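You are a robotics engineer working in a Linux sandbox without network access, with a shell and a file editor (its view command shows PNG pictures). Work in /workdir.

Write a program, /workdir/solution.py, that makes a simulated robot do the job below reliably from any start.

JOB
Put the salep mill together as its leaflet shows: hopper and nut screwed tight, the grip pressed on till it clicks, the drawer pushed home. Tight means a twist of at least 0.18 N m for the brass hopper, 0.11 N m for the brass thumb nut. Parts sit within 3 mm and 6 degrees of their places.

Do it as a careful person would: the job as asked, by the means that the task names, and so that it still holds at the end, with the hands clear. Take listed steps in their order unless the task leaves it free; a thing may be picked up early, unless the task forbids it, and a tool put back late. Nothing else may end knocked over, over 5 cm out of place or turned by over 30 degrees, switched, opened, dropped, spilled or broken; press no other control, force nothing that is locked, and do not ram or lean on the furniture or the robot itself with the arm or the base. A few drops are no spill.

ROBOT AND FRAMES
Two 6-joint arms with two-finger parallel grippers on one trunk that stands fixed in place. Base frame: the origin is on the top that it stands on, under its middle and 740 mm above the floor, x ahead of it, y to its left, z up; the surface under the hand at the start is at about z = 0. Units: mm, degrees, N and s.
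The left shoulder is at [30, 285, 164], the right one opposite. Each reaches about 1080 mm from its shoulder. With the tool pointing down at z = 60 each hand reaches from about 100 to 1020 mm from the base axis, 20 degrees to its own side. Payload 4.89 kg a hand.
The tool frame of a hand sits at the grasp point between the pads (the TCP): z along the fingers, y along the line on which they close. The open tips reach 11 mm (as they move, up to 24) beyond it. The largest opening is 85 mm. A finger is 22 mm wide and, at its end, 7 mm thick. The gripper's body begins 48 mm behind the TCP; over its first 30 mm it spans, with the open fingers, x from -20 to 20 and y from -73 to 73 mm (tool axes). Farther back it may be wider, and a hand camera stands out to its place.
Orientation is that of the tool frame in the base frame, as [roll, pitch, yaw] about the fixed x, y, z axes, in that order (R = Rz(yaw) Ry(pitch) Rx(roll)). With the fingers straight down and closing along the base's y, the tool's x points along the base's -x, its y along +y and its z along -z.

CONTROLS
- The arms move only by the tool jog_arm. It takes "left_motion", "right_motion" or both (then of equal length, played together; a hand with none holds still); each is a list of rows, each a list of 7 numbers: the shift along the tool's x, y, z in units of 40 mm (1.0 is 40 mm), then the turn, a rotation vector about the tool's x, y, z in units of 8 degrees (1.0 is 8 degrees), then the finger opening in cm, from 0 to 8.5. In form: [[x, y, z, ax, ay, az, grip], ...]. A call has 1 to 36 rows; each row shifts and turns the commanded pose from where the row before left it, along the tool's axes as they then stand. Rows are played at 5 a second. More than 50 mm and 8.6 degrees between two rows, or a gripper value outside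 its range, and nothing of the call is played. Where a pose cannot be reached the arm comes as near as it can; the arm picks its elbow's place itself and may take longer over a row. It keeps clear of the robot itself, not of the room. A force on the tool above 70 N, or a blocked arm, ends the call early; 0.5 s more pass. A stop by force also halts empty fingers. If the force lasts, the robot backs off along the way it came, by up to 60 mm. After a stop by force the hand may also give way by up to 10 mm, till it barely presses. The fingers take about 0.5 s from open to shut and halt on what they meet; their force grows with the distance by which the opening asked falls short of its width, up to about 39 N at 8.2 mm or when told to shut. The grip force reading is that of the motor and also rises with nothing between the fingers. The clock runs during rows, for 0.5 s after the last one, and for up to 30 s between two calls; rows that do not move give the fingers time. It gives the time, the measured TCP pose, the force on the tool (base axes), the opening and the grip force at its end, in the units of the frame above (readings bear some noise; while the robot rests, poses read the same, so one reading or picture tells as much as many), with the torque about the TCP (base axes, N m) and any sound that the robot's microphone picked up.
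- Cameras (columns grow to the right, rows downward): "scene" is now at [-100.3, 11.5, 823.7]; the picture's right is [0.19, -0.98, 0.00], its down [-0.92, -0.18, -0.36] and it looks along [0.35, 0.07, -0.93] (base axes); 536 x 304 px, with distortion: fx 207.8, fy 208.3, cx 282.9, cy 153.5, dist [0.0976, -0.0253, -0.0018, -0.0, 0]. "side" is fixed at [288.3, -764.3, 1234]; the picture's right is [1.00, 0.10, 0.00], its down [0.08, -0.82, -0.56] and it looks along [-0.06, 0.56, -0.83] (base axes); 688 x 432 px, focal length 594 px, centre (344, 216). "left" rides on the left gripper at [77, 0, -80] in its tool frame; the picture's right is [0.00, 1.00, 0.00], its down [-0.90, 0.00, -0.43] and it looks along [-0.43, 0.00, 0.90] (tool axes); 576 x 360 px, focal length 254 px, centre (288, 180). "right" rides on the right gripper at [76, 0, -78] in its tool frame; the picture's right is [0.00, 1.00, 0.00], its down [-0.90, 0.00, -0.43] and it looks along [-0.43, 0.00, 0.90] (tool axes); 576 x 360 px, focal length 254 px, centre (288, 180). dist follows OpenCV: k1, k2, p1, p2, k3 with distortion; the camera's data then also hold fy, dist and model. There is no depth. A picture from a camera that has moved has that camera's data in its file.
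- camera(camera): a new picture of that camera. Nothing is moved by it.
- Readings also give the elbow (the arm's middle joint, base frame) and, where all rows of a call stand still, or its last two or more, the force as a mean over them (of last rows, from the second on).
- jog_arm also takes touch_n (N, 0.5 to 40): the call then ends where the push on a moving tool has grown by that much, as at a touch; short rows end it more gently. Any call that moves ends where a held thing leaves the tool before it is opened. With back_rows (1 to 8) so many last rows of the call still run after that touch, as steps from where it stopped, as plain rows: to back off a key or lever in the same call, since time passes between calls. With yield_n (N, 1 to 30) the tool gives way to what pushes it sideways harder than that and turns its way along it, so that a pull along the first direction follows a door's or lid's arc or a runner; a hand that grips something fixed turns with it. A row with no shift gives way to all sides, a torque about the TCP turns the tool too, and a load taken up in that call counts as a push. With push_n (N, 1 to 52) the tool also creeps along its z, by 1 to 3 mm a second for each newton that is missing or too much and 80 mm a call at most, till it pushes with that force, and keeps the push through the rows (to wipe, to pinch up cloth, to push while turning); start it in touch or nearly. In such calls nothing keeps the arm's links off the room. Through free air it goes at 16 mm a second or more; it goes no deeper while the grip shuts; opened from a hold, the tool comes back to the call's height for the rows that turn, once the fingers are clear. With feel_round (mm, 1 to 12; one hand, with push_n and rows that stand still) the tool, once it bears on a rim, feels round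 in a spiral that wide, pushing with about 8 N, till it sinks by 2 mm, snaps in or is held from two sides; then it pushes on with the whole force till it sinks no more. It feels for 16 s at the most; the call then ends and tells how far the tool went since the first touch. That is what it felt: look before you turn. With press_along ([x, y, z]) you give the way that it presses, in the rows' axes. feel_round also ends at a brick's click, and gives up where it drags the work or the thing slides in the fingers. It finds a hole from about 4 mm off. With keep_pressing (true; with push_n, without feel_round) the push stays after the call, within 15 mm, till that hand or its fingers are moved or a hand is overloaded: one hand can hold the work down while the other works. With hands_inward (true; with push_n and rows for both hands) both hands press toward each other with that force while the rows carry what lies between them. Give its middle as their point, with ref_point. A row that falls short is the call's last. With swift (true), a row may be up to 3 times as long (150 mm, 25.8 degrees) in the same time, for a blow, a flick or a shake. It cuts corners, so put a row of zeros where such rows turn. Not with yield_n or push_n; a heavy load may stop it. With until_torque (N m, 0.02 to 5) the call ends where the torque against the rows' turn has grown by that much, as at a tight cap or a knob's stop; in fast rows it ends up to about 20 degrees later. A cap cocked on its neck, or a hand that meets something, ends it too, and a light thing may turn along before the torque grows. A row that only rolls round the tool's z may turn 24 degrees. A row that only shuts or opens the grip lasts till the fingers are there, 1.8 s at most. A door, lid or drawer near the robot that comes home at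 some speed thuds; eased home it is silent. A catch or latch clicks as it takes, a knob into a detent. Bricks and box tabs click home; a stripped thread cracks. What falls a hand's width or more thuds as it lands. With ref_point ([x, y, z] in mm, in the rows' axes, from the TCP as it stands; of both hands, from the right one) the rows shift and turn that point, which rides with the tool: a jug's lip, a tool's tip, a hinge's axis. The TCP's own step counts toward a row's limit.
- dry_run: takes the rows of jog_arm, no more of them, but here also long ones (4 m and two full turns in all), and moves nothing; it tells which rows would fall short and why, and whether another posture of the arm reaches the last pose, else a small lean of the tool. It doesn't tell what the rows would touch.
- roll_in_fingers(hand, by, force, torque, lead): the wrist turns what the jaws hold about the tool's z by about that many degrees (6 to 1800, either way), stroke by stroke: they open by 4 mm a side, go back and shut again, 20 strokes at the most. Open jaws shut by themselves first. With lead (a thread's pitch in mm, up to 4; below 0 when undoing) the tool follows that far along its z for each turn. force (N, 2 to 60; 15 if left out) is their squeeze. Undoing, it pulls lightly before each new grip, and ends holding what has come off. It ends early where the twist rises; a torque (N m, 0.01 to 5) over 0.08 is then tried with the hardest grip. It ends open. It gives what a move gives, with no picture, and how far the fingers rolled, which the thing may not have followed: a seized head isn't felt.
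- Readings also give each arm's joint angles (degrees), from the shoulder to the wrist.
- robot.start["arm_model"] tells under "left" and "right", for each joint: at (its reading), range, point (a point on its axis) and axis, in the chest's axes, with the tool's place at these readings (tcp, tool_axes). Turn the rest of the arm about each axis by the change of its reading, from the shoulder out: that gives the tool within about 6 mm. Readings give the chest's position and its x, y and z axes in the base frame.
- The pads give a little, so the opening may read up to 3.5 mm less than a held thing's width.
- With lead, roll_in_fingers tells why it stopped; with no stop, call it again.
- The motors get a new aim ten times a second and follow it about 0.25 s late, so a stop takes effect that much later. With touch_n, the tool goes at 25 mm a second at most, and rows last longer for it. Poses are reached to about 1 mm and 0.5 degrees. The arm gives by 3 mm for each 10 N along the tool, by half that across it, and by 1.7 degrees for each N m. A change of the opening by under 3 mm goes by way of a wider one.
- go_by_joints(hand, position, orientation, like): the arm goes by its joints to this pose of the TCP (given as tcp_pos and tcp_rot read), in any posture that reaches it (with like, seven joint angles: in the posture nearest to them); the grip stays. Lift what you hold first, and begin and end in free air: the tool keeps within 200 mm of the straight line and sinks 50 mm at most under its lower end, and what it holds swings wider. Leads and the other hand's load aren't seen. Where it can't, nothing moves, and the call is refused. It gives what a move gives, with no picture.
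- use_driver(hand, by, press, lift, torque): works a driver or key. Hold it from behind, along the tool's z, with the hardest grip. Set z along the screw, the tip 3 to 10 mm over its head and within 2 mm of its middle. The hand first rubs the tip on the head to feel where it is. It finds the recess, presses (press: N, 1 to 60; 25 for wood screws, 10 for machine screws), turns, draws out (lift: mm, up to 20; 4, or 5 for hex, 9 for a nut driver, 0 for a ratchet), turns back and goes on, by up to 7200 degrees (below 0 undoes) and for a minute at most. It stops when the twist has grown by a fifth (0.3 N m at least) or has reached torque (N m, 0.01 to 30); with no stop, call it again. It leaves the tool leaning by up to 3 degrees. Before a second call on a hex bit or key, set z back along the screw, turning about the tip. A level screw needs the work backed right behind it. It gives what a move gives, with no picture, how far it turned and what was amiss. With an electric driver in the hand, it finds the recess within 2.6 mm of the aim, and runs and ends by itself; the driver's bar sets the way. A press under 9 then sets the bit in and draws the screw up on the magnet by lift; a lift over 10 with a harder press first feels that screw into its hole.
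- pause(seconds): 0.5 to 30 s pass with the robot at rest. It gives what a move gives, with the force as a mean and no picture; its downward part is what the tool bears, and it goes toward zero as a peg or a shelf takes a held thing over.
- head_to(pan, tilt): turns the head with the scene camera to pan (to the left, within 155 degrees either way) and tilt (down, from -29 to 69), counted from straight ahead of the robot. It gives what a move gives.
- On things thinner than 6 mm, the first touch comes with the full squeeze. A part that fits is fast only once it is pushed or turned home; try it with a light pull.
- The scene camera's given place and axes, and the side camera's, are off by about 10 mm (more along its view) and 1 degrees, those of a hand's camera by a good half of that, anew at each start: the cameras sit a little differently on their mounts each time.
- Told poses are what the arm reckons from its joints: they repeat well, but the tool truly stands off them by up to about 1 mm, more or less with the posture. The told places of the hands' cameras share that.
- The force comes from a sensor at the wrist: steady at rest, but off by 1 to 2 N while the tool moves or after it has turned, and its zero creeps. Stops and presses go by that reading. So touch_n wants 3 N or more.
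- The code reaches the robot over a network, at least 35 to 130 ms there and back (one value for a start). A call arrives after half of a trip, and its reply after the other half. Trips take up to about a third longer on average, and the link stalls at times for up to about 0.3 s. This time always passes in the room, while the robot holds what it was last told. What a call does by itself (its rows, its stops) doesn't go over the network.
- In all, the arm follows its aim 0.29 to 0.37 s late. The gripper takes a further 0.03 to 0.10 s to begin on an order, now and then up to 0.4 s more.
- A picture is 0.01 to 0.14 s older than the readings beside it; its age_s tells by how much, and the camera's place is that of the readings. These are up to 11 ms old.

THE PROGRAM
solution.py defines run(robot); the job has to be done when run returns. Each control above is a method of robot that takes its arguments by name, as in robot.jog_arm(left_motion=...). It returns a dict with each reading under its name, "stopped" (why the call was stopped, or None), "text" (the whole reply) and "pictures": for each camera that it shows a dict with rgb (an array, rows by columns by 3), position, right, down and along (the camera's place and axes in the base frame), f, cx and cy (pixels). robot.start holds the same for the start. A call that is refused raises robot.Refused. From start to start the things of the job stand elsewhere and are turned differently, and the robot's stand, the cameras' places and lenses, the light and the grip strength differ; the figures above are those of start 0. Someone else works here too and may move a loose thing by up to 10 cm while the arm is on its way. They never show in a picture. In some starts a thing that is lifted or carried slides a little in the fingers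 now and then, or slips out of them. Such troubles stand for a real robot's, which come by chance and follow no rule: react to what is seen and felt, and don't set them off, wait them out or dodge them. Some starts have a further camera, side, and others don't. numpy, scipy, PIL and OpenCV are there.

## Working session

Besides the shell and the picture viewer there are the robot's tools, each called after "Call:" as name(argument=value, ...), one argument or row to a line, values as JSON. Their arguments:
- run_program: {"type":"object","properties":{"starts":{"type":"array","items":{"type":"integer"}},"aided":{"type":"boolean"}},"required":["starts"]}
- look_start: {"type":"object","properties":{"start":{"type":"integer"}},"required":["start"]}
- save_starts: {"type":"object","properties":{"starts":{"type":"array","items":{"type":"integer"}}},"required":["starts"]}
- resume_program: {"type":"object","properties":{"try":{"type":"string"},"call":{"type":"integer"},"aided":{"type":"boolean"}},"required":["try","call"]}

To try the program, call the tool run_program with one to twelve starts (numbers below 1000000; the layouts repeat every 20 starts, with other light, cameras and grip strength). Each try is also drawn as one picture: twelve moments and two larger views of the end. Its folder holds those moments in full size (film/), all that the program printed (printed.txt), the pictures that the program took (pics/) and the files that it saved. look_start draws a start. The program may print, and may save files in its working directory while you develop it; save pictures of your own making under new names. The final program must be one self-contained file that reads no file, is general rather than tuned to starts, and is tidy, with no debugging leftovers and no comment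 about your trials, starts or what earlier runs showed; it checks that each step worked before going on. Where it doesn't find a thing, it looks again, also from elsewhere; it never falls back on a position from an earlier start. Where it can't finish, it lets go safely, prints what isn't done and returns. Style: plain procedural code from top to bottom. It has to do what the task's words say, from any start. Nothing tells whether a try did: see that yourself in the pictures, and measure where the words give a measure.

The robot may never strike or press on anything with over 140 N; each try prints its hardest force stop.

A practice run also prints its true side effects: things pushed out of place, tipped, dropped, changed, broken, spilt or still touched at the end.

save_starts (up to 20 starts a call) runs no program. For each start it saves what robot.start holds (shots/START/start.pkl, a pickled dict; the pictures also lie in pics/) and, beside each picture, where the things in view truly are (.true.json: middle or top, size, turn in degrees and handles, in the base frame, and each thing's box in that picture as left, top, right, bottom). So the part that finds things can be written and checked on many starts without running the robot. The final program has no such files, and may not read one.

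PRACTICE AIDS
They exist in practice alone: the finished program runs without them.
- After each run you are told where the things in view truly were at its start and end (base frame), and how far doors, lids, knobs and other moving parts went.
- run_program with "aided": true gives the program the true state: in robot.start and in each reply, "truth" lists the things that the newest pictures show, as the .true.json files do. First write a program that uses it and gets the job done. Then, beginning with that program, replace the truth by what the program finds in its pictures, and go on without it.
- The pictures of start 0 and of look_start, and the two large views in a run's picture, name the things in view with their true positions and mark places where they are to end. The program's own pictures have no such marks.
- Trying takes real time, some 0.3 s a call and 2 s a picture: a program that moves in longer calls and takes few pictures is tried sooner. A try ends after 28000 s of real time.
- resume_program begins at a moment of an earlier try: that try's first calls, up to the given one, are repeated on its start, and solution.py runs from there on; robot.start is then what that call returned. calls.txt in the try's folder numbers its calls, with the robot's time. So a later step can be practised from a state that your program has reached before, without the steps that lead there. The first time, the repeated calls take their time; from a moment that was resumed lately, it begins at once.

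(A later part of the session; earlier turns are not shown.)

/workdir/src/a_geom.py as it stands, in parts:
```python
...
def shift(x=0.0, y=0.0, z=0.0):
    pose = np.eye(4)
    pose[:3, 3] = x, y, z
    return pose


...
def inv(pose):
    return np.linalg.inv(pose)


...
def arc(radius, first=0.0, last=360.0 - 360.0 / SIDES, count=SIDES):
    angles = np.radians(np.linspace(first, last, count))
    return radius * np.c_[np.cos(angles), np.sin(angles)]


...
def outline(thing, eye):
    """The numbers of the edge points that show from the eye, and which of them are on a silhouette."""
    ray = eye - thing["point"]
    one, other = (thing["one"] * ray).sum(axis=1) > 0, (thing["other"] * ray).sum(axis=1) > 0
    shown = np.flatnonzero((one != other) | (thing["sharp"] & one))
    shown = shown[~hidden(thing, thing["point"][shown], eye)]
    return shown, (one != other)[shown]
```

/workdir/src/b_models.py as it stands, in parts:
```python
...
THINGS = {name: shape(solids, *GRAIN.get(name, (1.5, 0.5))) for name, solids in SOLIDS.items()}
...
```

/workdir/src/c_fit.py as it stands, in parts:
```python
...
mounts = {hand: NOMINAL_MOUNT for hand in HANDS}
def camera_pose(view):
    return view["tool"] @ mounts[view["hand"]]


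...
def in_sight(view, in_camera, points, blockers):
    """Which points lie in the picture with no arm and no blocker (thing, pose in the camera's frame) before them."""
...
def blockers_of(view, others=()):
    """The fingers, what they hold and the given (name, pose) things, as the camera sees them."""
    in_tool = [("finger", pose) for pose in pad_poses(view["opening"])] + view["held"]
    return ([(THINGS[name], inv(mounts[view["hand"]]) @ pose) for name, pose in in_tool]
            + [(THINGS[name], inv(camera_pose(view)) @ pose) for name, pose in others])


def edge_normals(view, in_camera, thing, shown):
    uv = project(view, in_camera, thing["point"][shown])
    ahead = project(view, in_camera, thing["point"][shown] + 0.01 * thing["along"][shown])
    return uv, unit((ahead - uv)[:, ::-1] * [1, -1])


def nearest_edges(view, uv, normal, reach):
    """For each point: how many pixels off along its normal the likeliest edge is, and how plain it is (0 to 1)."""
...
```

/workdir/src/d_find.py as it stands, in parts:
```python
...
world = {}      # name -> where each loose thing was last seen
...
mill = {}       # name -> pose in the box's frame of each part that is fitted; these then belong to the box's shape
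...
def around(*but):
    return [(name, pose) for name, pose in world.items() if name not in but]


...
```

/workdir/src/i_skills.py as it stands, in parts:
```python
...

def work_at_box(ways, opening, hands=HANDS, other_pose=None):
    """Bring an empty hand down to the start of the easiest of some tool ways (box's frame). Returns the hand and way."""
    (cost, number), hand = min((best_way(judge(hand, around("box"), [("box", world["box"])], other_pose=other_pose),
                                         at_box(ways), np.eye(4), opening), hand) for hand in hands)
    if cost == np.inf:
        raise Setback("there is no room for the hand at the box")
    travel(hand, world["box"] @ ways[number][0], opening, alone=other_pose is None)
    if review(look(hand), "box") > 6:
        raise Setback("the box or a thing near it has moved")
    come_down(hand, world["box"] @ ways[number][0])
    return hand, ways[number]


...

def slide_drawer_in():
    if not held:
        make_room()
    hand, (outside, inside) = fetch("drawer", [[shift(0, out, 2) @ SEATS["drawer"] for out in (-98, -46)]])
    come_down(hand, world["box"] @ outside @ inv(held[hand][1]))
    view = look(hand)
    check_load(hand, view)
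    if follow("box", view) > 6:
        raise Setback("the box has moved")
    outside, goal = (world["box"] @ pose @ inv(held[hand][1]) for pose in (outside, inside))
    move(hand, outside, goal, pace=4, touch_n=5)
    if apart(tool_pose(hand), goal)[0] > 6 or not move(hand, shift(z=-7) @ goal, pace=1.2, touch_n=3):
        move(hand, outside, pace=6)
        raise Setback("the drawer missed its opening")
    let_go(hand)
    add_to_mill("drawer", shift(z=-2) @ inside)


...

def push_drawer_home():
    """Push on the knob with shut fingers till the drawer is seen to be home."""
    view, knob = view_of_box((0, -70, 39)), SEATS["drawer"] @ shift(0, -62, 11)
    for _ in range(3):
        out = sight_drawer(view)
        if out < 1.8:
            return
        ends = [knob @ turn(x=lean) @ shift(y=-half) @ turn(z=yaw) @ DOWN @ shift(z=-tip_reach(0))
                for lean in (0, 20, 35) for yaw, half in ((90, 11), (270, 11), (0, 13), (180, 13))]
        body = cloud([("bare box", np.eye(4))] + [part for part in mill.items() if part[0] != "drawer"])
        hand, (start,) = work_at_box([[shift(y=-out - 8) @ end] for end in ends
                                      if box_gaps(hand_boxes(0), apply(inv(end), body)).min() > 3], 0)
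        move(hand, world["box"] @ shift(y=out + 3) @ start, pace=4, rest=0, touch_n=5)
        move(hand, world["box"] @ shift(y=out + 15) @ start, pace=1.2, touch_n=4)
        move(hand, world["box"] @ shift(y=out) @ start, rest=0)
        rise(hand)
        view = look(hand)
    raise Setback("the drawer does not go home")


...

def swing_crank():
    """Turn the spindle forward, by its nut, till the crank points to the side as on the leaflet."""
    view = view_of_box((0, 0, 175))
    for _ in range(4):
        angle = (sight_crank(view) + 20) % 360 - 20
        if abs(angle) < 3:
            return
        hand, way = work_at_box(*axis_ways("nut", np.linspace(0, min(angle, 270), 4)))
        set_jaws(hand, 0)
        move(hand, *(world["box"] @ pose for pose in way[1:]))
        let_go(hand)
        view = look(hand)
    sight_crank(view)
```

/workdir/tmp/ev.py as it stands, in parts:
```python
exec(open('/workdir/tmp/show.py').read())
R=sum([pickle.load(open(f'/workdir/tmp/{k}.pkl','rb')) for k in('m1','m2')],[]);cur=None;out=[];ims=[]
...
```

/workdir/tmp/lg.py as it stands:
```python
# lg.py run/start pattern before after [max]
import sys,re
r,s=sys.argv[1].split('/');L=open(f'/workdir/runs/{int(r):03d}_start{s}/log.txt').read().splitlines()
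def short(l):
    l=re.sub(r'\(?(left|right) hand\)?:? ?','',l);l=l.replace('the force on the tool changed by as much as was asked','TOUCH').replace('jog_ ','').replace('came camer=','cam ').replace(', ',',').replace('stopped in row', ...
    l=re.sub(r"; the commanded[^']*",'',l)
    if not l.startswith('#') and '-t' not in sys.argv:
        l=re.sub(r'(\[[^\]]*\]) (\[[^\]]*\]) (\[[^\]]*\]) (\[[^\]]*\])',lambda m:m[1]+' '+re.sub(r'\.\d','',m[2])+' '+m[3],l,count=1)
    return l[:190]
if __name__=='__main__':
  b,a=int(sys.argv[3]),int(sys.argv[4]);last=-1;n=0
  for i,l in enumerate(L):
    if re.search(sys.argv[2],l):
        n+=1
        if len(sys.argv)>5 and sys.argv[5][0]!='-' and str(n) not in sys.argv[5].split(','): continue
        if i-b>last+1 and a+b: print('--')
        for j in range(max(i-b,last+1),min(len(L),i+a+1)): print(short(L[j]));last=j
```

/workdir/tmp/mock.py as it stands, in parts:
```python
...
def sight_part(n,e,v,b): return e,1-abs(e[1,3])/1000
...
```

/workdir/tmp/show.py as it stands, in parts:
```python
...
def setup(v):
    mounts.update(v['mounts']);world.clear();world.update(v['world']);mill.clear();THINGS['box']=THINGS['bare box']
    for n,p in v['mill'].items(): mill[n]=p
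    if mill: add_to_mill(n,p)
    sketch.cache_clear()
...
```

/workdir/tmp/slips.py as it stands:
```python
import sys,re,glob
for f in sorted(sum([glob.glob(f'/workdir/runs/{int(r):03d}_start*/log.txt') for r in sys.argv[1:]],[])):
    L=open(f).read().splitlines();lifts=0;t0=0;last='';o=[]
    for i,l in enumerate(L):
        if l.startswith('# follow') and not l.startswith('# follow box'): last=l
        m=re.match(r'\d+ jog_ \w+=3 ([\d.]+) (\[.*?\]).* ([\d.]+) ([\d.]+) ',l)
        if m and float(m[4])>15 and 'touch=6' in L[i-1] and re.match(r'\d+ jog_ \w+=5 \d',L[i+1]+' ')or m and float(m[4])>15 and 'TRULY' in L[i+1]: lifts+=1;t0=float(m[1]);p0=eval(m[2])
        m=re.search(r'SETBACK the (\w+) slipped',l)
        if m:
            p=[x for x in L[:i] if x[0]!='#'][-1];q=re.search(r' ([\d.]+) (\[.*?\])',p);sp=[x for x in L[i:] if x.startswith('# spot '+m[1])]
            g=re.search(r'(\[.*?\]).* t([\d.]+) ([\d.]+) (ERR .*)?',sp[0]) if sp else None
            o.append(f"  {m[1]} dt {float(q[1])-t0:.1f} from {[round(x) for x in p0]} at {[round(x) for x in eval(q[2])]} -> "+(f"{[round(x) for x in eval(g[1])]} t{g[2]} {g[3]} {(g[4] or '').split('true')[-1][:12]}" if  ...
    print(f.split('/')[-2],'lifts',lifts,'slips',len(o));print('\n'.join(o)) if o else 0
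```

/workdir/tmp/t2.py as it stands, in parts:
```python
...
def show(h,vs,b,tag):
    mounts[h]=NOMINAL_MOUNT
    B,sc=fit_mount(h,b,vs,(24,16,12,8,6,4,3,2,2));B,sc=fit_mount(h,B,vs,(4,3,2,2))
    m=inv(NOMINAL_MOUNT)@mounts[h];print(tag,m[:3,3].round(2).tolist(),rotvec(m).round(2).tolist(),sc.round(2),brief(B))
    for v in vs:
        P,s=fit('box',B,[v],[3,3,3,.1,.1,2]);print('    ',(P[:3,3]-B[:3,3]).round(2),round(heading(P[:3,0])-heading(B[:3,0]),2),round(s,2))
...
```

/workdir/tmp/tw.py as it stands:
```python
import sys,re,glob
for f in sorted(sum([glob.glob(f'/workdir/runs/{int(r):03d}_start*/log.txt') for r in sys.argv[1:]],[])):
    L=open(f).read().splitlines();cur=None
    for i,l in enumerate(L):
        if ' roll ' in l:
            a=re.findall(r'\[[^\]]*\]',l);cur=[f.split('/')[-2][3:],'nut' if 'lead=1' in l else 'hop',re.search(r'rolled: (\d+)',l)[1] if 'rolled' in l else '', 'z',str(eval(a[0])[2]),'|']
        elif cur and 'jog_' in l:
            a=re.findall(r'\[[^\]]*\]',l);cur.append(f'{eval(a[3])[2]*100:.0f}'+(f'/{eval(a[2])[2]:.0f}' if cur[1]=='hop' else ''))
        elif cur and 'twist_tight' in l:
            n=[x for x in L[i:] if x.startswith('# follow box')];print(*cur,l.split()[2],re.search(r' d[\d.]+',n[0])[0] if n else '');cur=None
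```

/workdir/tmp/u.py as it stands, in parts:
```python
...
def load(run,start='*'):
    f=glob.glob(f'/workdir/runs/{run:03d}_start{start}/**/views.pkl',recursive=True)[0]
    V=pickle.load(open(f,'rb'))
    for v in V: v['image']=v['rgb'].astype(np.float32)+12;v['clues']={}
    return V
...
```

```bash
cd /workdir && python tmp/slips.py 11 12 13 14 16 2>&1 | cut -c1-150 | tail -90; grep -c . runs/012_start0/log.txt; for d in runs/011* runs/012* runs/013*; do echo -n "$d:$(cat $d/printed.txt $d/log.txt 2>/dev/null| grep -c 'slipped') "; done
```

```text
011_start1 lifts 0 slips 0
011_start12 lifts 0 slips 0
011_start13 lifts 0 slips 0
011_start6 lifts 0 slips 0
012_start0 lifts 0 slips 0
012_start10 lifts 0 slips 0
012_start11 lifts 0 slips 0
012_start14 lifts 0 slips 0
012_start15 lifts 0 slips 0
012_start2 lifts 0 slips 0
012_start3 lifts 0 slips 0
012_start4 lifts 0 slips 0
012_start5 lifts 0 slips 0
012_start7 lifts 0 slips 0
012_start8 lifts 0 slips 0
012_start9 lifts 0 slips 0
013_start16 lifts 0 slips 0
013_start17 lifts 0 slips 0
013_start18 lifts 0 slips 0
013_start19 lifts 0 slips 0
014_start17 lifts 0 slips 0
016_start0 lifts 17 slips 7
  spindle dt 5.9 from [172, 144, 82] at [279, -44, 216] -> [215, 77, 15] t96.5 0.42  y-140.0 t90
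  spindle dt 3.6 from [374, 409, 28] at [374, 408, 159] -> [340, 354, 14] t96.6 0.54  y-30.0 t97 
  spindle dt 4.1 from [380, 406, 26] at [380, 405, 157] -> [394, 420, 15] t96.5 0.53  y-51.0 t97 
  ring dt 4.0 from [339, 98, 45] at [338, 99, 199] -> [340, 109, 10] t0.0 0.76  y-88.0 t0 
  ring dt 2.3 from [333, 113, 45] at [332, 114, 90] -> [338, 112, 10] t0.0 0.79  y-89.0 t0 
  cover dt 4.3 from [131, -235, 41] at [131, -235, 216] -> [130, -240, 0] t0.0 0.82  y94.0 t0 
  nut dt 2.0 from [438, -53, 28] at [437, -54, 73] -> [437, -54, 0] t0.0 0.67  y-149.0 t0 
016_start12 lifts 27 slips 9
  drawer dt 3.6 from [94, 110, 34] at [93, 110, 155] -> [89, 115, 0] t0.0 0.50  y22.0 t0 
  spindle dt 13.8 from [110, 204, 33] at [439, 396, 84] -> [583, 264, 17] t99.7 0.37  y149.0 t97 
  spindle dt 8.0 from [464, 427, 27] at [299, 22, 197] -> [444, 51, 14] t96.4 0.49  y-8.0 t97 
  spindle dt 6.2 from [445, 0, 32] at [461, 215, 164] -> [461, 122, 26] t98.0 0.47  y162.0 t97 
  spindle dt 1.9 from [447, 52, 27] at [447, 53, 72] -> [472, 112, 15] t96.5 0.58  y162.0 t97 
  cover dt 4.3 from [351, -228, 52] at [351, -227, 219] -> [351, -227, 10] t0.0 0.79  y10.0 t0 
  crank dt 5.2 from [198, -232, 37] at [214, -212, 214] -> [244, -371, 10] t90.9 0.72  y-143.0 t90
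  nut dt 8.6 from [325, -265, 38] at [326, -265, 77] -> ?
  grip dt 8.9 from [311, 140, 45] at [326, 230, 108] -> ?
016_start13 lifts 23 slips 2
  crank dt 4.3 from [268, -134, 36] at [268, -134, 203] -> [276, -121, 10] t9.8 0.69  y168.0 t8 
  grip dt 1.7 from [308, -163, 38] at [308, -163, 83] -> [303, -134, 22] t90.0 0.76  y-25.0 t90 
016_start3 lifts 9 slips 1
  drawer dt 2.5 from [180, 252, 44] at [180, 252, 89] -> [169, 265, 9] t1.0 0.76  y49.0 t0 
016_start6 lifts 4 slips 1
  ring dt 6.4 from [197, 194, 45] at [222, 118, 217] -> [161, 222, 27] t90.7 0.64  y171.0 t136
016_start9 lifts 3 slips 0
36
runs/011_start1:0 runs/011_start12:0 runs/011_start13:0 runs/011_start6:0 runs/012_start0:0 runs/012_start10:0 runs/012_start11:0 runs/012_start14:0 runs/012_start15:0 runs/012_start2:0 runs/012_start3:0 runs/012_start4:0 runs/012_start5:0 runs/012_start7:0 runs/012_start8:0 runs/012_start9:0 runs/013_start16:0 runs/013_start17:0 runs/013_start18:0 runs/013_start19:0 
```

```bash
cd /workdir && export OMP_NUM_THREADS=1 OPENBLAS_NUM_THREADS=1 && sed -i 's/^for m in \[.*/for m in [(0,0,0,0),(0,0,.5,0),(0,0,.7,0),(0,0,1,0),(1,0,.7,0),(1,0,1,0),(1,.3,.5,0),(1,.3,.7,0)]:/' tmp/ev2.py && python tmp/ev2.py; python tmp/lg.py 16/0 'STEP screw_tight' 0 42 | cut -c1-170; python tmp/lg.py 16/0 'turning the nut failed' 8 1
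```

```text
(0, 0, 0, 0) true [0.34 0.42 0.49 0.66] false [0.89 0.61 0.53 0.33] inv 0.049
(0, 0, 0.5, 0) true [0.32 0.4  0.47 0.63] false [0.6  0.47 0.37 0.26] inv 0.0079
(0, 0, 0.7, 0) true [0.32 0.4  0.46 0.62] false [0.56 0.42 0.35 0.22] inv 0.0037
(0, 0, 1, 0) true [0.3  0.39 0.45 0.6 ] false [0.49 0.36 0.3  0.16] inv 0.0019
(1, 0, 0.7, 0) true [0.3  0.39 0.46 0.62] false [0.51 0.38 0.32 0.19] inv 0.0022
(1, 0, 1, 0) true [0.3  0.38 0.44 0.6 ] false [0.5  0.36 0.3  0.16] inv 0.0018
(1, 0.3, 0.5, 0) true [0.31 0.4  0.47 0.63] false [0.48 0.31 0.26 0.15] inv 0.0006
(1, 0.3, 0.7, 0) true [0.3  0.39 0.45 0.61] false [0.45 0.3  0.25 0.14] inv 0.0005
--
# STEP screw_tight hopper call 246 t 503.5
247 left_=1 505.6 [288.5,-66.6,195.8] [179,-0,126] [0.1,0.0,-0.3] 68.3 0.0 
248 left_=20 510.4 [418.1,455.2,407.1] [145,0,-175] [0.0,-2.5,1.7] 68.3 0.1 
249 right=15 514.2 [287.3,-65.9,197.7] [-179,-0,-98] [1.2,-0.1,-0.7] 67.5 0.0 
250 cam right 514.2       view 73
# follow box [0.59] d0.1 [288.4,-66.4,0.0] y-98.1 t0.0 ERR [-0.6,-0.4,0.0] true y-98.0 t0 
251 right=4 516.0 [288.7,-66.3,166.1] [-179,-0,-98] [1.0,-0.1,0.2] 67.5 0.0 
252 right=10 touch=6 518.7 [287.9,-66.4,125.8] [-179,0,-98] [0.3,0.5,0.0] 67.5 0.1 
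253 right=3 520.2 [288.3,-66.3,126.2] [-179,0,-98] [0.8,0.1,-0.3] 56.8 38.5 
254 right=5 push_=5 522.0 [288.3,-66.3,126.2] [-179,0,-98] [-1.0,-1.3,5.3] 56.8 38.7 
255 roll hand=right by=860 force=10 torqu=0.07 lead=2.0 570.6 [285.2,-67.6,122.5] [-179,0,132] [0.7,1.0,2.0] 71.7 0.1 ['fingers rolled: 674.0','strokes: 6','stopped: the 
256 right=17 574.7 [285.1,-67.4,122.1] [179,0,-98] [0.4,0.6,-1.1] 71.7 0.0 
257 right=3 576.2 [284.9,-67.6,122.3] [179,0,-98] [-2.4,1.5,-0.6] 57.7 38.3 
258 right=5 578.0 [284.9,-67.6,122.2] [179,0,-98] [-2.7,-0.9,6.6] 57.7 38.0 
259 right=3 579.3 [285.0,-67.6,122.1] [179,0,-100] [-4.6,-3.0,11.7] 57.7 38.8 
260 right=3 580.7 [285.0,-67.6,122.0] [179,0,-100] [-5.2,-2.6,11.9] 57.7 38.3 
261 right=3 582.0 [285.0,-67.6,122.0] [179,0,-101] [-2.1,-2.0,9.4] 57.7 38.2 
262 right=3 583.4 [285.2,-67.8,121.9] [179,0,-102] [-2.9,-3.2,10.8] 57.7 39.0 
263 right=3 584.7 [285.2,-67.7,121.8] [179,-0,-103] [-3.9,-2.5,10.3] 57.7 38.2 
264 right=1 585.6 [285.2,-67.7,121.8] [179,-0,-103] [-0.5,0.6,-0.3] 57.7 38.1 
265 right=3 587.1 [285.4,-67.5,122.7] [-179,-0,-104] [-0.1,-0.4,-0.5] 68.0 0.2 
# twist_tight True 
266 right=4 588.7 [285.2,-67.8,196.2] [-179,-0,-104] [0.1,-0.5,-1.3] 68.0 0.1 
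267 cam right 588.7       view 74
# follow box [0.6] d3.5 [285.1,-67.9,-0.0] y-99.3 t0.0 ERR [0.1,0.1,-0.0] true y-99.0 t0 
# sight_box [285.2,-67.9,-0.0] y-99.3 t0.0 0.6 
# sight_part hopper [-0.0,0.1,70.1] y0.4 t0.1 0.73 
# STEP insert cover call 267 t 588.7
# choose_grasp cover right [0.0,5.1,41.2] y-90.0 t168.0 [ 40. 106. 128.   8.  -9.  49.] (3s)
268 right=8 594.9 [131.7,-235.3,203.4] [-179,-11,-91] [-0.7,0.6,-0.1] 30.0 0.1 
269 cam right 594.9       view 75
# follow cover [0.82] d8.6 [131.2,-238.6,-2.8] y-0.6 t8.6 ERR [-0.5,0.8,-2.9] true y105.0 t0 
270 right=12 598.4 [132.3,-239.5,73.3] [178,-3,-90] [0.1,0.0,-0.1] 30.0 0.1 
271 cam right 598.4       view 76
# follow cover [0.72] d8.6 [131.5,-240.3,-0.0] y-0.6 t0.0 ERR [-0.5,0.7,-0.0] true y105.0 t0 
272 right=9 touch=6 601.4 [131.4,-235.0,41.1] [179,-11,-90] [-0.3,0.6,0.1] 30.0 0.0 
273 right=3 602.9 [131.4,-235.0,41.2] [179,-11,-90] [-1.0,0.6,0.3] 19.6 38.4 
274 right=5 604.6 [131.4,-234.7,86.1] [179,-11,-90] [0.0,0.6,-1.1] 19.6 38.5 
275 cam right 604.6       view 77
# load cover [0.77,0.78] [0.3,0.1,0.0] [0.0,-0.2,0.0]  ERR [0.3,0.6,0.1] true y105.0 t0
276 right=7 607.2 [131.2,-235.0,216.2] [-179,-11,-90] [-0.9,0.3,0.0] 0.0 30.0 ['ST 7 the held thing left the tool']
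# SETBACK the cover slipped out of the fingers 
277 right=9 610.0 [130.2,-241.1,220.1] [179,0,-150] [0.7,0.7,0.5] 60.5 0.1 
--
374 left_=10 touch=6 926.2 [222.9,-6.1,157.5] [-180,54,135] [0.1,0.2,0.4] 0.0 31.1 
375 right=15 930.1 [284.4,-67.0,217.4] [-179,0,170] [0.5,1.4,2.5] 35.3 0.1 
376 cam right 930.1       view 103
# follow box [0.41,0.41] d0.6 [285.1,-67.9,-0.0] y-99.4 t0.0 ERR [0.1,0.1,-0.0] true y-99.0 t0 
377 right=8 touch=6 933.1 [285.2,-68.0,187.5] [-179,0,170] [-0.1,0.0,0.4] 35.3 0.0 
378 right=3 934.6 [285.2,-68.2,187.9] [-179,0,170] [-0.4,-1.1,0.5] 26.0 38.8 
379 right=5 push_=5 936.4 [285.4,-68.2,187.8] [-179,-0,170] [-0.4,-0.7,5.0] 26.0 39.0 
380 roll hand=right by=860 force=10 torqu=0.18 lead=1.0 952.7 [285.4,-68.4,196.5] [-179,0,145] [0.5,-0.1,-0.1] 0.0 29.2 ['fingers rolled: 8.0','strokes: 1','stopped: the grip shut on nothing
# SETBACK turning the nut failed: the grip shut on nothing 
381 right=2 953.7 [285.5,-68.5,201.6] [-179,0,145] [0.3,-0.3,-0.1] 0.0 31.5 ['ST 2 the held thing left the tool']
```

```bash
cd /workdir && grep -h ' roll ' runs/016_start*/log.txt | cut -d' ' -f1,3,7- | sed 's/\[[-0-9., ]*\] \[[-0-9., ]*\] \([0-9.]* [0-9.]*\) \[/\1 [/' | cut -c1-260; python tmp/lg.py 16/0 'turning the nut failed' 0 34 | cut -c1-130 | grep -v cam; python tmp/tw.py 16 | cut -c1-250
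```

```text
255 hand=right lead=2.0 570.6 [285.2, -67.6, 122.5] [-179.9, 0.1, 132.0] 71.7 0.1 ['fingers rolled: 674.0', 'strokes: 6', 'stopped: the twist at the wrist rose to the torque asked for']
361 hand=right lead=1.0 799.8 [284.8, -68.8, 184.6] [179.9, 0.4, 136.2] 38.4 0.1 ['fingers rolled: 860.0', 'strokes: 6']
363 hand=right lead=1.0 856.0 [284.3, -68.4, 181.5] [179.2, -0.4, 136.8] 38.9 0.1 ['fingers rolled: 860.0', 'strokes: 6']
365 hand=right lead=1.0 909.8 [284.4, -67.5, 179.6] [-179.9, -0.2, 94.8] 38.4 0.2 ['fingers rolled: 715.0', 'strokes: 6', 'stopped: the twist at the wrist rose to the torque asked for']
380 hand=right lead=1.0 952.7 [285.4, -68.4, 196.5] [-179.8, 0.0, 145.5] 0.0 29.2 ['fingers rolled: 8.0', 'strokes: 1', 'stopped: the grip shut on nothing']
400 hand=right lead=1.0 1006.9 [284.9, -67.9, 186.9] [179.9, 0.2, 161.4] 38.4 0.1 ['fingers rolled: 6.0', 'strokes: 2', 'stopped: the twist at the wrist rose to the torque asked for']
242 hand=left lead=2.0 555.4 [290.6, 1.9, 122.6] [-180.0, 0.3, 44.3] 71.9 0.1 ['fingers rolled: 720.0', 'strokes: 6', 'stopped: the twist at the wrist rose to the torque asked for']
152 hand=right lead=2.0 357.8 [163.5, -10.7, 121.9] [-179.8, 0.2, 163.1] 72.4 0.0 ['fingers rolled: 696.0', 'strokes: 6', 'stopped: the twist at the wrist rose to the torque asked for']
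255 hand=right lead=1.0 593.6 [163.3, -12.6, 183.4] [-179.6, 0.0, 123.5] 39.6 0.1 ['fingers rolled: 860.0', 'strokes: 6']
257 hand=right lead=1.0 648.8 [163.4, -9.6, 181.4] [-179.7, -0.1, 124.3] 38.8 0.0 ['fingers rolled: 860.0', 'strokes: 6']
259 hand=right lead=1.0 700.8 [162.7, -10.2, 179.7] [180.0, 0.5, -169.7] 39.6 0.1 ['fingers rolled: 660.0', 'strokes: 6', 'stopped: the twist at the wrist rose to the torque asked for']
157 hand=left lead=2.0 364.7 [257.7, 31.2, 123.0] [180.0, 0.6, 51.3] 70.4 0.0 ['fingers rolled: 716.0', 'strokes: 6', 'stopped: the twist at the wrist rose to the torque asked for']
262 hand=left lead=1.0 588.2 [257.5, 31.3, 185.4] [179.6, 0.6, 6.7] 38.8 0.0 ['fingers rolled: 860.0', 'strokes: 6']
264 hand=left lead=1.0 643.9 [256.7, 30.5, 182.2] [-179.5, 0.4, 6.2] 38.4 0.1 ['fingers rolled: 860.0', 'strokes: 6']
266 hand=left lead=1.0 706.9 [256.3, 30.7, 179.7] [-179.5, -0.1, 99.7] 38.8 0.1 ['fingers rolled: 794.0', 'strokes: 7', 'stopped: the twist at the wrist rose to the torque asked for']
--
# SETBACK turning the nut failed: the grip shut on nothing 
381 right=2 953.7 [285.5,-68.5,201.6] [-179,0,145] [0.3,-0.3,-0.1] 0.0 31.5 ['ST 2 the held thing left the tool']
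382 right=1 954.7 [285.4,-68.7,217.0] [-179,0,145] [0.2,0.5,-0.6] 0.0 31.6 
383 right=15 958.4 [417.6,-456.1,405.3] [-144,0,175] [-0.7,-0.2,0.6] 0.0 32.0 
384 left_=4 960.0 [223.0,-5.9,229.1] [-180,54,135] [0.3,0.2,-1.0] 0.0 31.3 
385 left_=9 962.7 [284.6,-67.1,260.0] [179,0,120] [-2.0,0.8,-1.8] 60.8 0.1 
# spot box [284.8,-67.7,0.0] y-99.3 t0.0 0.43 ERR [-0.2,0.3,0.0] true y-99.0 t0 
387 left_=20 968.1 [418.4,456.6,405.4] [144,-0,-175] [-1.1,-1.8,0.5] 60.8 0.0 
388 right=14 971.6 [314.0,-67.9,218.0] [180,0,179] [0.7,-0.9,-1.1] 60.5 0.0 
# spot box [285.0,-67.8,0.0] y-99.4 t0.0 0.47 ERR [-0.0,0.3,0.0] true y-99.0 t0 
390 right=14 975.6 [418.9,-456.3,405.3] [-145,-0,175] [-0.6,-0.6,1.0] 60.5 0.1 
391 left_=18 980.0 [224.0,-6.0,230.1] [-179,55,135] [0.2,0.2,0.2] 0.0 31.2 
# follow box [0.35,0.35] d0.4 [284.7,-67.4,0.0] y-99.0 t0.0 ERR [-0.3,0.5,0.0] true y-99.0 t0 
393 left_=4 982.0 [222.9,-6.4,197.8] [-179,55,135] [0.0,0.2,0.1] 0.0 31.6 
394 left_=10 touch=6 984.8 [222.5,-6.5,157.9] [179,54,135] [-0.2,0.0,0.4] 0.0 31.6 
395 right=15 988.7 [284.6,-68.4,216.5] [-179,0,171] [0.3,-1.4,-0.9] 35.6 0.0 
# follow box [0.42,0.42,0.23] d0.5 [284.9,-68.0,-0.0] y-99.2 t0.0 ERR [-0.1,0.0,-0.0] true y-99.0 t0 
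397 right=8 touch=6 991.7 [284.8,-67.7,186.7] [-179,0,170] [-0.8,0.4,0.7] 35.6 0.0 
398 right=3 993.2 [284.9,-67.6,186.9] [-179,0,170] [-0.3,0.9,0.8] 25.5 38.3 
399 right=5 push_=5 995.0 [285.1,-67.5,186.8] [-179,0,170] [-0.8,0.1,6.0] 25.5 39.2 
400 roll hand=right by=860 force=10 torqu=0.18 lead=1.0 1006.9 [284.9,-67.9,186.9] [179,0,161] [0.1,0.4,0.4] 38.4 0.1 ['fingers ro
401 right=3 1008.2 [284.9,-67.9,186.8] [-180,-0,170] [-0.3,1.6,0.5] 38.4 0.1 
402 right=3 1010.0 [284.9,-67.9,186.9] [-179,-0,170] [-0.5,1.2,0.9] 25.2 39.7 
403 right=3 1011.3 [284.9,-67.9,186.9] [-180,-0,170] [-0.3,1.0,1.0] 25.2 39.0 
404 right=3 1012.7 [284.9,-68.0,186.9] [-179,-0,168] [-0.2,0.7,0.3] 25.2 38.4 
405 right=3 1014.0 [284.9,-68.0,186.7] [-179,-0,166] [-0.5,-0.4,0.5] 25.2 38.5 
406 right=3 1015.3 [284.8,-68.5,186.8] [-180,-0,164] [-0.5,-1.1,0.4] 25.2 38.5 
407 right=3 1016.7 [284.8,-68.7,186.8] [-180,-0,164] [0.3,-0.6,0.4] 25.2 38.5 
408 right=1 1017.6 [284.8,-68.7,186.8] [180,0,163] [0.6,-0.1,0.5] 25.2 38.9 
409 right=3 1019.2 [284.3,-67.5,186.7] [180,0,163] [0.1,0.2,0.4] 35.3 0.0 
# twist_tight True 
_start0 hop 674 z 122.5 | 0/-1 -10/-1 -11/7 13/12 20/12 3/9 24/11 29/10 3/-0 1/-0 True  d3.5
_start0 nut 6 z 186.9 | 0 0 -1 0 1 15 15 10 -2 True  d0.1
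_start12 hop 720 z 122.6 | -1/-1 15/-1 8/9 23/9 30/10 23/9 38/10 27/9 44/8 48/9 8/-2 -1/-2 True  d0.7
_start13 hop 696 z 121.9 | -1/0 18/0 12/11 31/12 35/12 40/11 45/11 43/0 -2/1 True  d1.1
_start13 nut 660 z 179.7 | -2 -1 -1 -1 10 9 7 8 3 0 6 9 11 10 13 15 10 13 14 13 13 14 12 16 12 12 15 13 6 -3 True  d0.3
_start3 hop 716 z 123.0 | -1/-0 9/0 10/11 18/11 19/12 -14/8 -6/10 32/10 48/9 19/9 -16/5 5/5 58/8 23/6 8/5 34/5 32/6 58/6 35/4 48/2 61/5 2/-1 -2/-1 True  d8.3
_start3 nut 794 z 179.7 | 0 1 0 1 1 10 14 13 17 12 18 18 14 1 True  d0.4
```

```bash
cd /workdir && export OMP_NUM_THREADS=1 OPENBLAS_NUM_THREADS=1 && cp -r src /tmp/src_bak2 && cat tmp/u.py && grep -h heard runs/016_start*/log.txt | sed 's/.*heard/heard/' | cut -c1-60| sort | uniq -c; cat > tmp/iso.py <<'E'
exec(open('/workdir/tmp/show.py').read())
import collections
def both(n,P,v,others):
    th=THINGS[n];C=inv(camera_pose(v))@P;s=outline(th,inv(C)[:3,3])[0];s=s[in_sight(v,C,th['point'][s],blockers_of(v,others))]
    if len(s)<5: return 0,0
    uv,nm=edge_normals(v,C,th,s);o,p=nearest_edges(v,uv,nm,2);met=p*np.exp(-(o/.9)**2);w=(nm@arc(1,0,165,12).T)**4
    return met.sum()/(len(s)+5),(met@w/(w.sum(0)+2)).min()
R=collections.defaultdict(list)
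for s in (0,3,13,12):
    V=load(16,s)
    for i,v in enumerate(V[:-1]):
        if 'box' not in v['world'] or len(v['world'])+len(v['mill'])+len(v['held'])<12: continue
        if i==0 or str(v['mill'])!=str(mill): setup(v)
        mounts.update(v['mounts']);world.clear();world.update(V[i+1]['world']);by=v['by'][-1]
        if v['held'] and V[i+1]['held']:
            n,P=V[i+1]['held'][0];R['load '+n].append(both(n,P,dict(v,tool=np.eye(4),held=[]),[]))
        if by in('fetch','insert','work_at_box','screw_tight','slide_drawer_in','push_drawer_home','swing_crank'): R['box '+by].append(both('box',world['box'],v,around('box')))
        for n,p in V[i+1]['mill'].items():
            if not v['held'] and (n not in v['mill'] and n!='drawer' or n in v['mill'] and not np.allclose(p,v['mill'][n])) and by!='work_at_box':
                b=world['box'];P=b@sight_part(n,shift(z=.01)@p,v,b)[0]
                R['seat '+n].append(both(n,P,v,[('bare box',b)]+[(a,b@c) for a,c in mill.items() if a!=n]))
for k in sorted(R): a=np.array(R[k]);print(k,len(a),np.percentile(a[:,0],[0,50]).round(2),np.percentile(a[:,1],[0,50]).round(2))
E
python tmp/iso.py
```

```text
import pickle,numpy as np,cv2,glob,json
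from PIL import Image
def montage(ims,cols,fn='/workdir/tmp/m.png',labels=None):
    H=max(i.shape[0] for i in ims);W=max(i.shape[1] for i in ims)
    rows=-(-len(ims)//cols)
    o=np.zeros((H*rows,W*cols,3),np.uint8)
    for k,i in enumerate(ims):
        if i.ndim==2: i=np.dstack([i]*3)
        o[k//cols*H:k//cols*H+i.shape[0],k%cols*W:k%cols*W+i.shape[1]]=i
        if labels: cv2.putText(o,str(labels[k]),(k%cols*W+3,k//cols*H+13),0,0.45,(0,255,255),1,cv2.LINE_AA)
    Image.fromarray(o).save(fn)
def load(run,start='*'):
    f=glob.glob(f'/workdir/runs/{run:03d}_start{start}/**/views.pkl',recursive=True)[0]
    V=pickle.load(open(f,'rb'))
    for v in V: v['image']=v['rgb'].astype(np.float32)+12;v['clues']={}
    return V
def survey_views(s):
    for r in (11,12,13):
        if glob.glob(f'/workdir/runs/{r:03d}_start{s}'): return load(r,s)
      1 heard: snap', 'stopped in row 16 (right hand): the force on 
      2 heard: snap', 'stopped in row 5 (left hand): it sank and bea
      1 heard: thud', 'stopped in row 10 (left hand): the held thing
      1 heard: thud', 'stopped in row 12 (right hand): the held thin
      1 heard: thud', 'stopped in row 19 (left hand): the held thing
      1 heard: thud', 'stopped in row 7 (right hand): the held thing
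      1 heard: thud', 'stopped in row 8 (left hand): the held thing 
      2 heard: thud', 'stopped in row 9 (left hand): the held thing 
      2 heard: thud']
box fetch 29 [0.52 0.64] [0.49 0.59]
box insert 50 [0.44 0.61] [0.38 0.57]
box push_drawer_home 4 [0.39 0.47] [0.36 0.42]
box screw_tight 7 [0.44 0.55] [0.38 0.49]
box slide_drawer_in 4 [0.42 0.5 ] [0.26 0.42]
box swing_crank 6 [0.52 0.55] [0.47 0.51]
box work_at_box 25 [0.42 0.56] [0.37 0.5 ]
load cover 8 [0.68 0.75] [0.62 0.7 ]
load crank 6 [0.43 0.68] [0.33 0.66]
load drawer 8 [0.51 0.59] [0.46 0.56]
load grip 6 [0.65 0.73] [0.56 0.64]
load hopper 8 [0.66 0.73] [0.64 0.68]
load nut 6 [0.69 0.73] [0.66 0.69]
load ring 8 [0.57 0.7 ] [0.52 0.6 ]
load spindle 8 [0.49 0.58] [0.45 0.54]
seat cover 4 [0.64 0.69] [0.59 0.66]
seat crank 12 [0.34 0.58] [0.16 0.52]
seat drawer 9 [0.47 0.6 ] [0.41 0.5 ]
seat grip 3 [0.38 0.66] [0.19 0.61]
seat hopper 8 [0.69 0.74] [0.65 0.7 ]
seat nut 6 [0.41 0.7 ] [0.33 0.65]
seat ring 4 [0.7  0.75] [0.67 0.72]
seat spindle 4 [0.64 0.69] [0.53 0.62]
```

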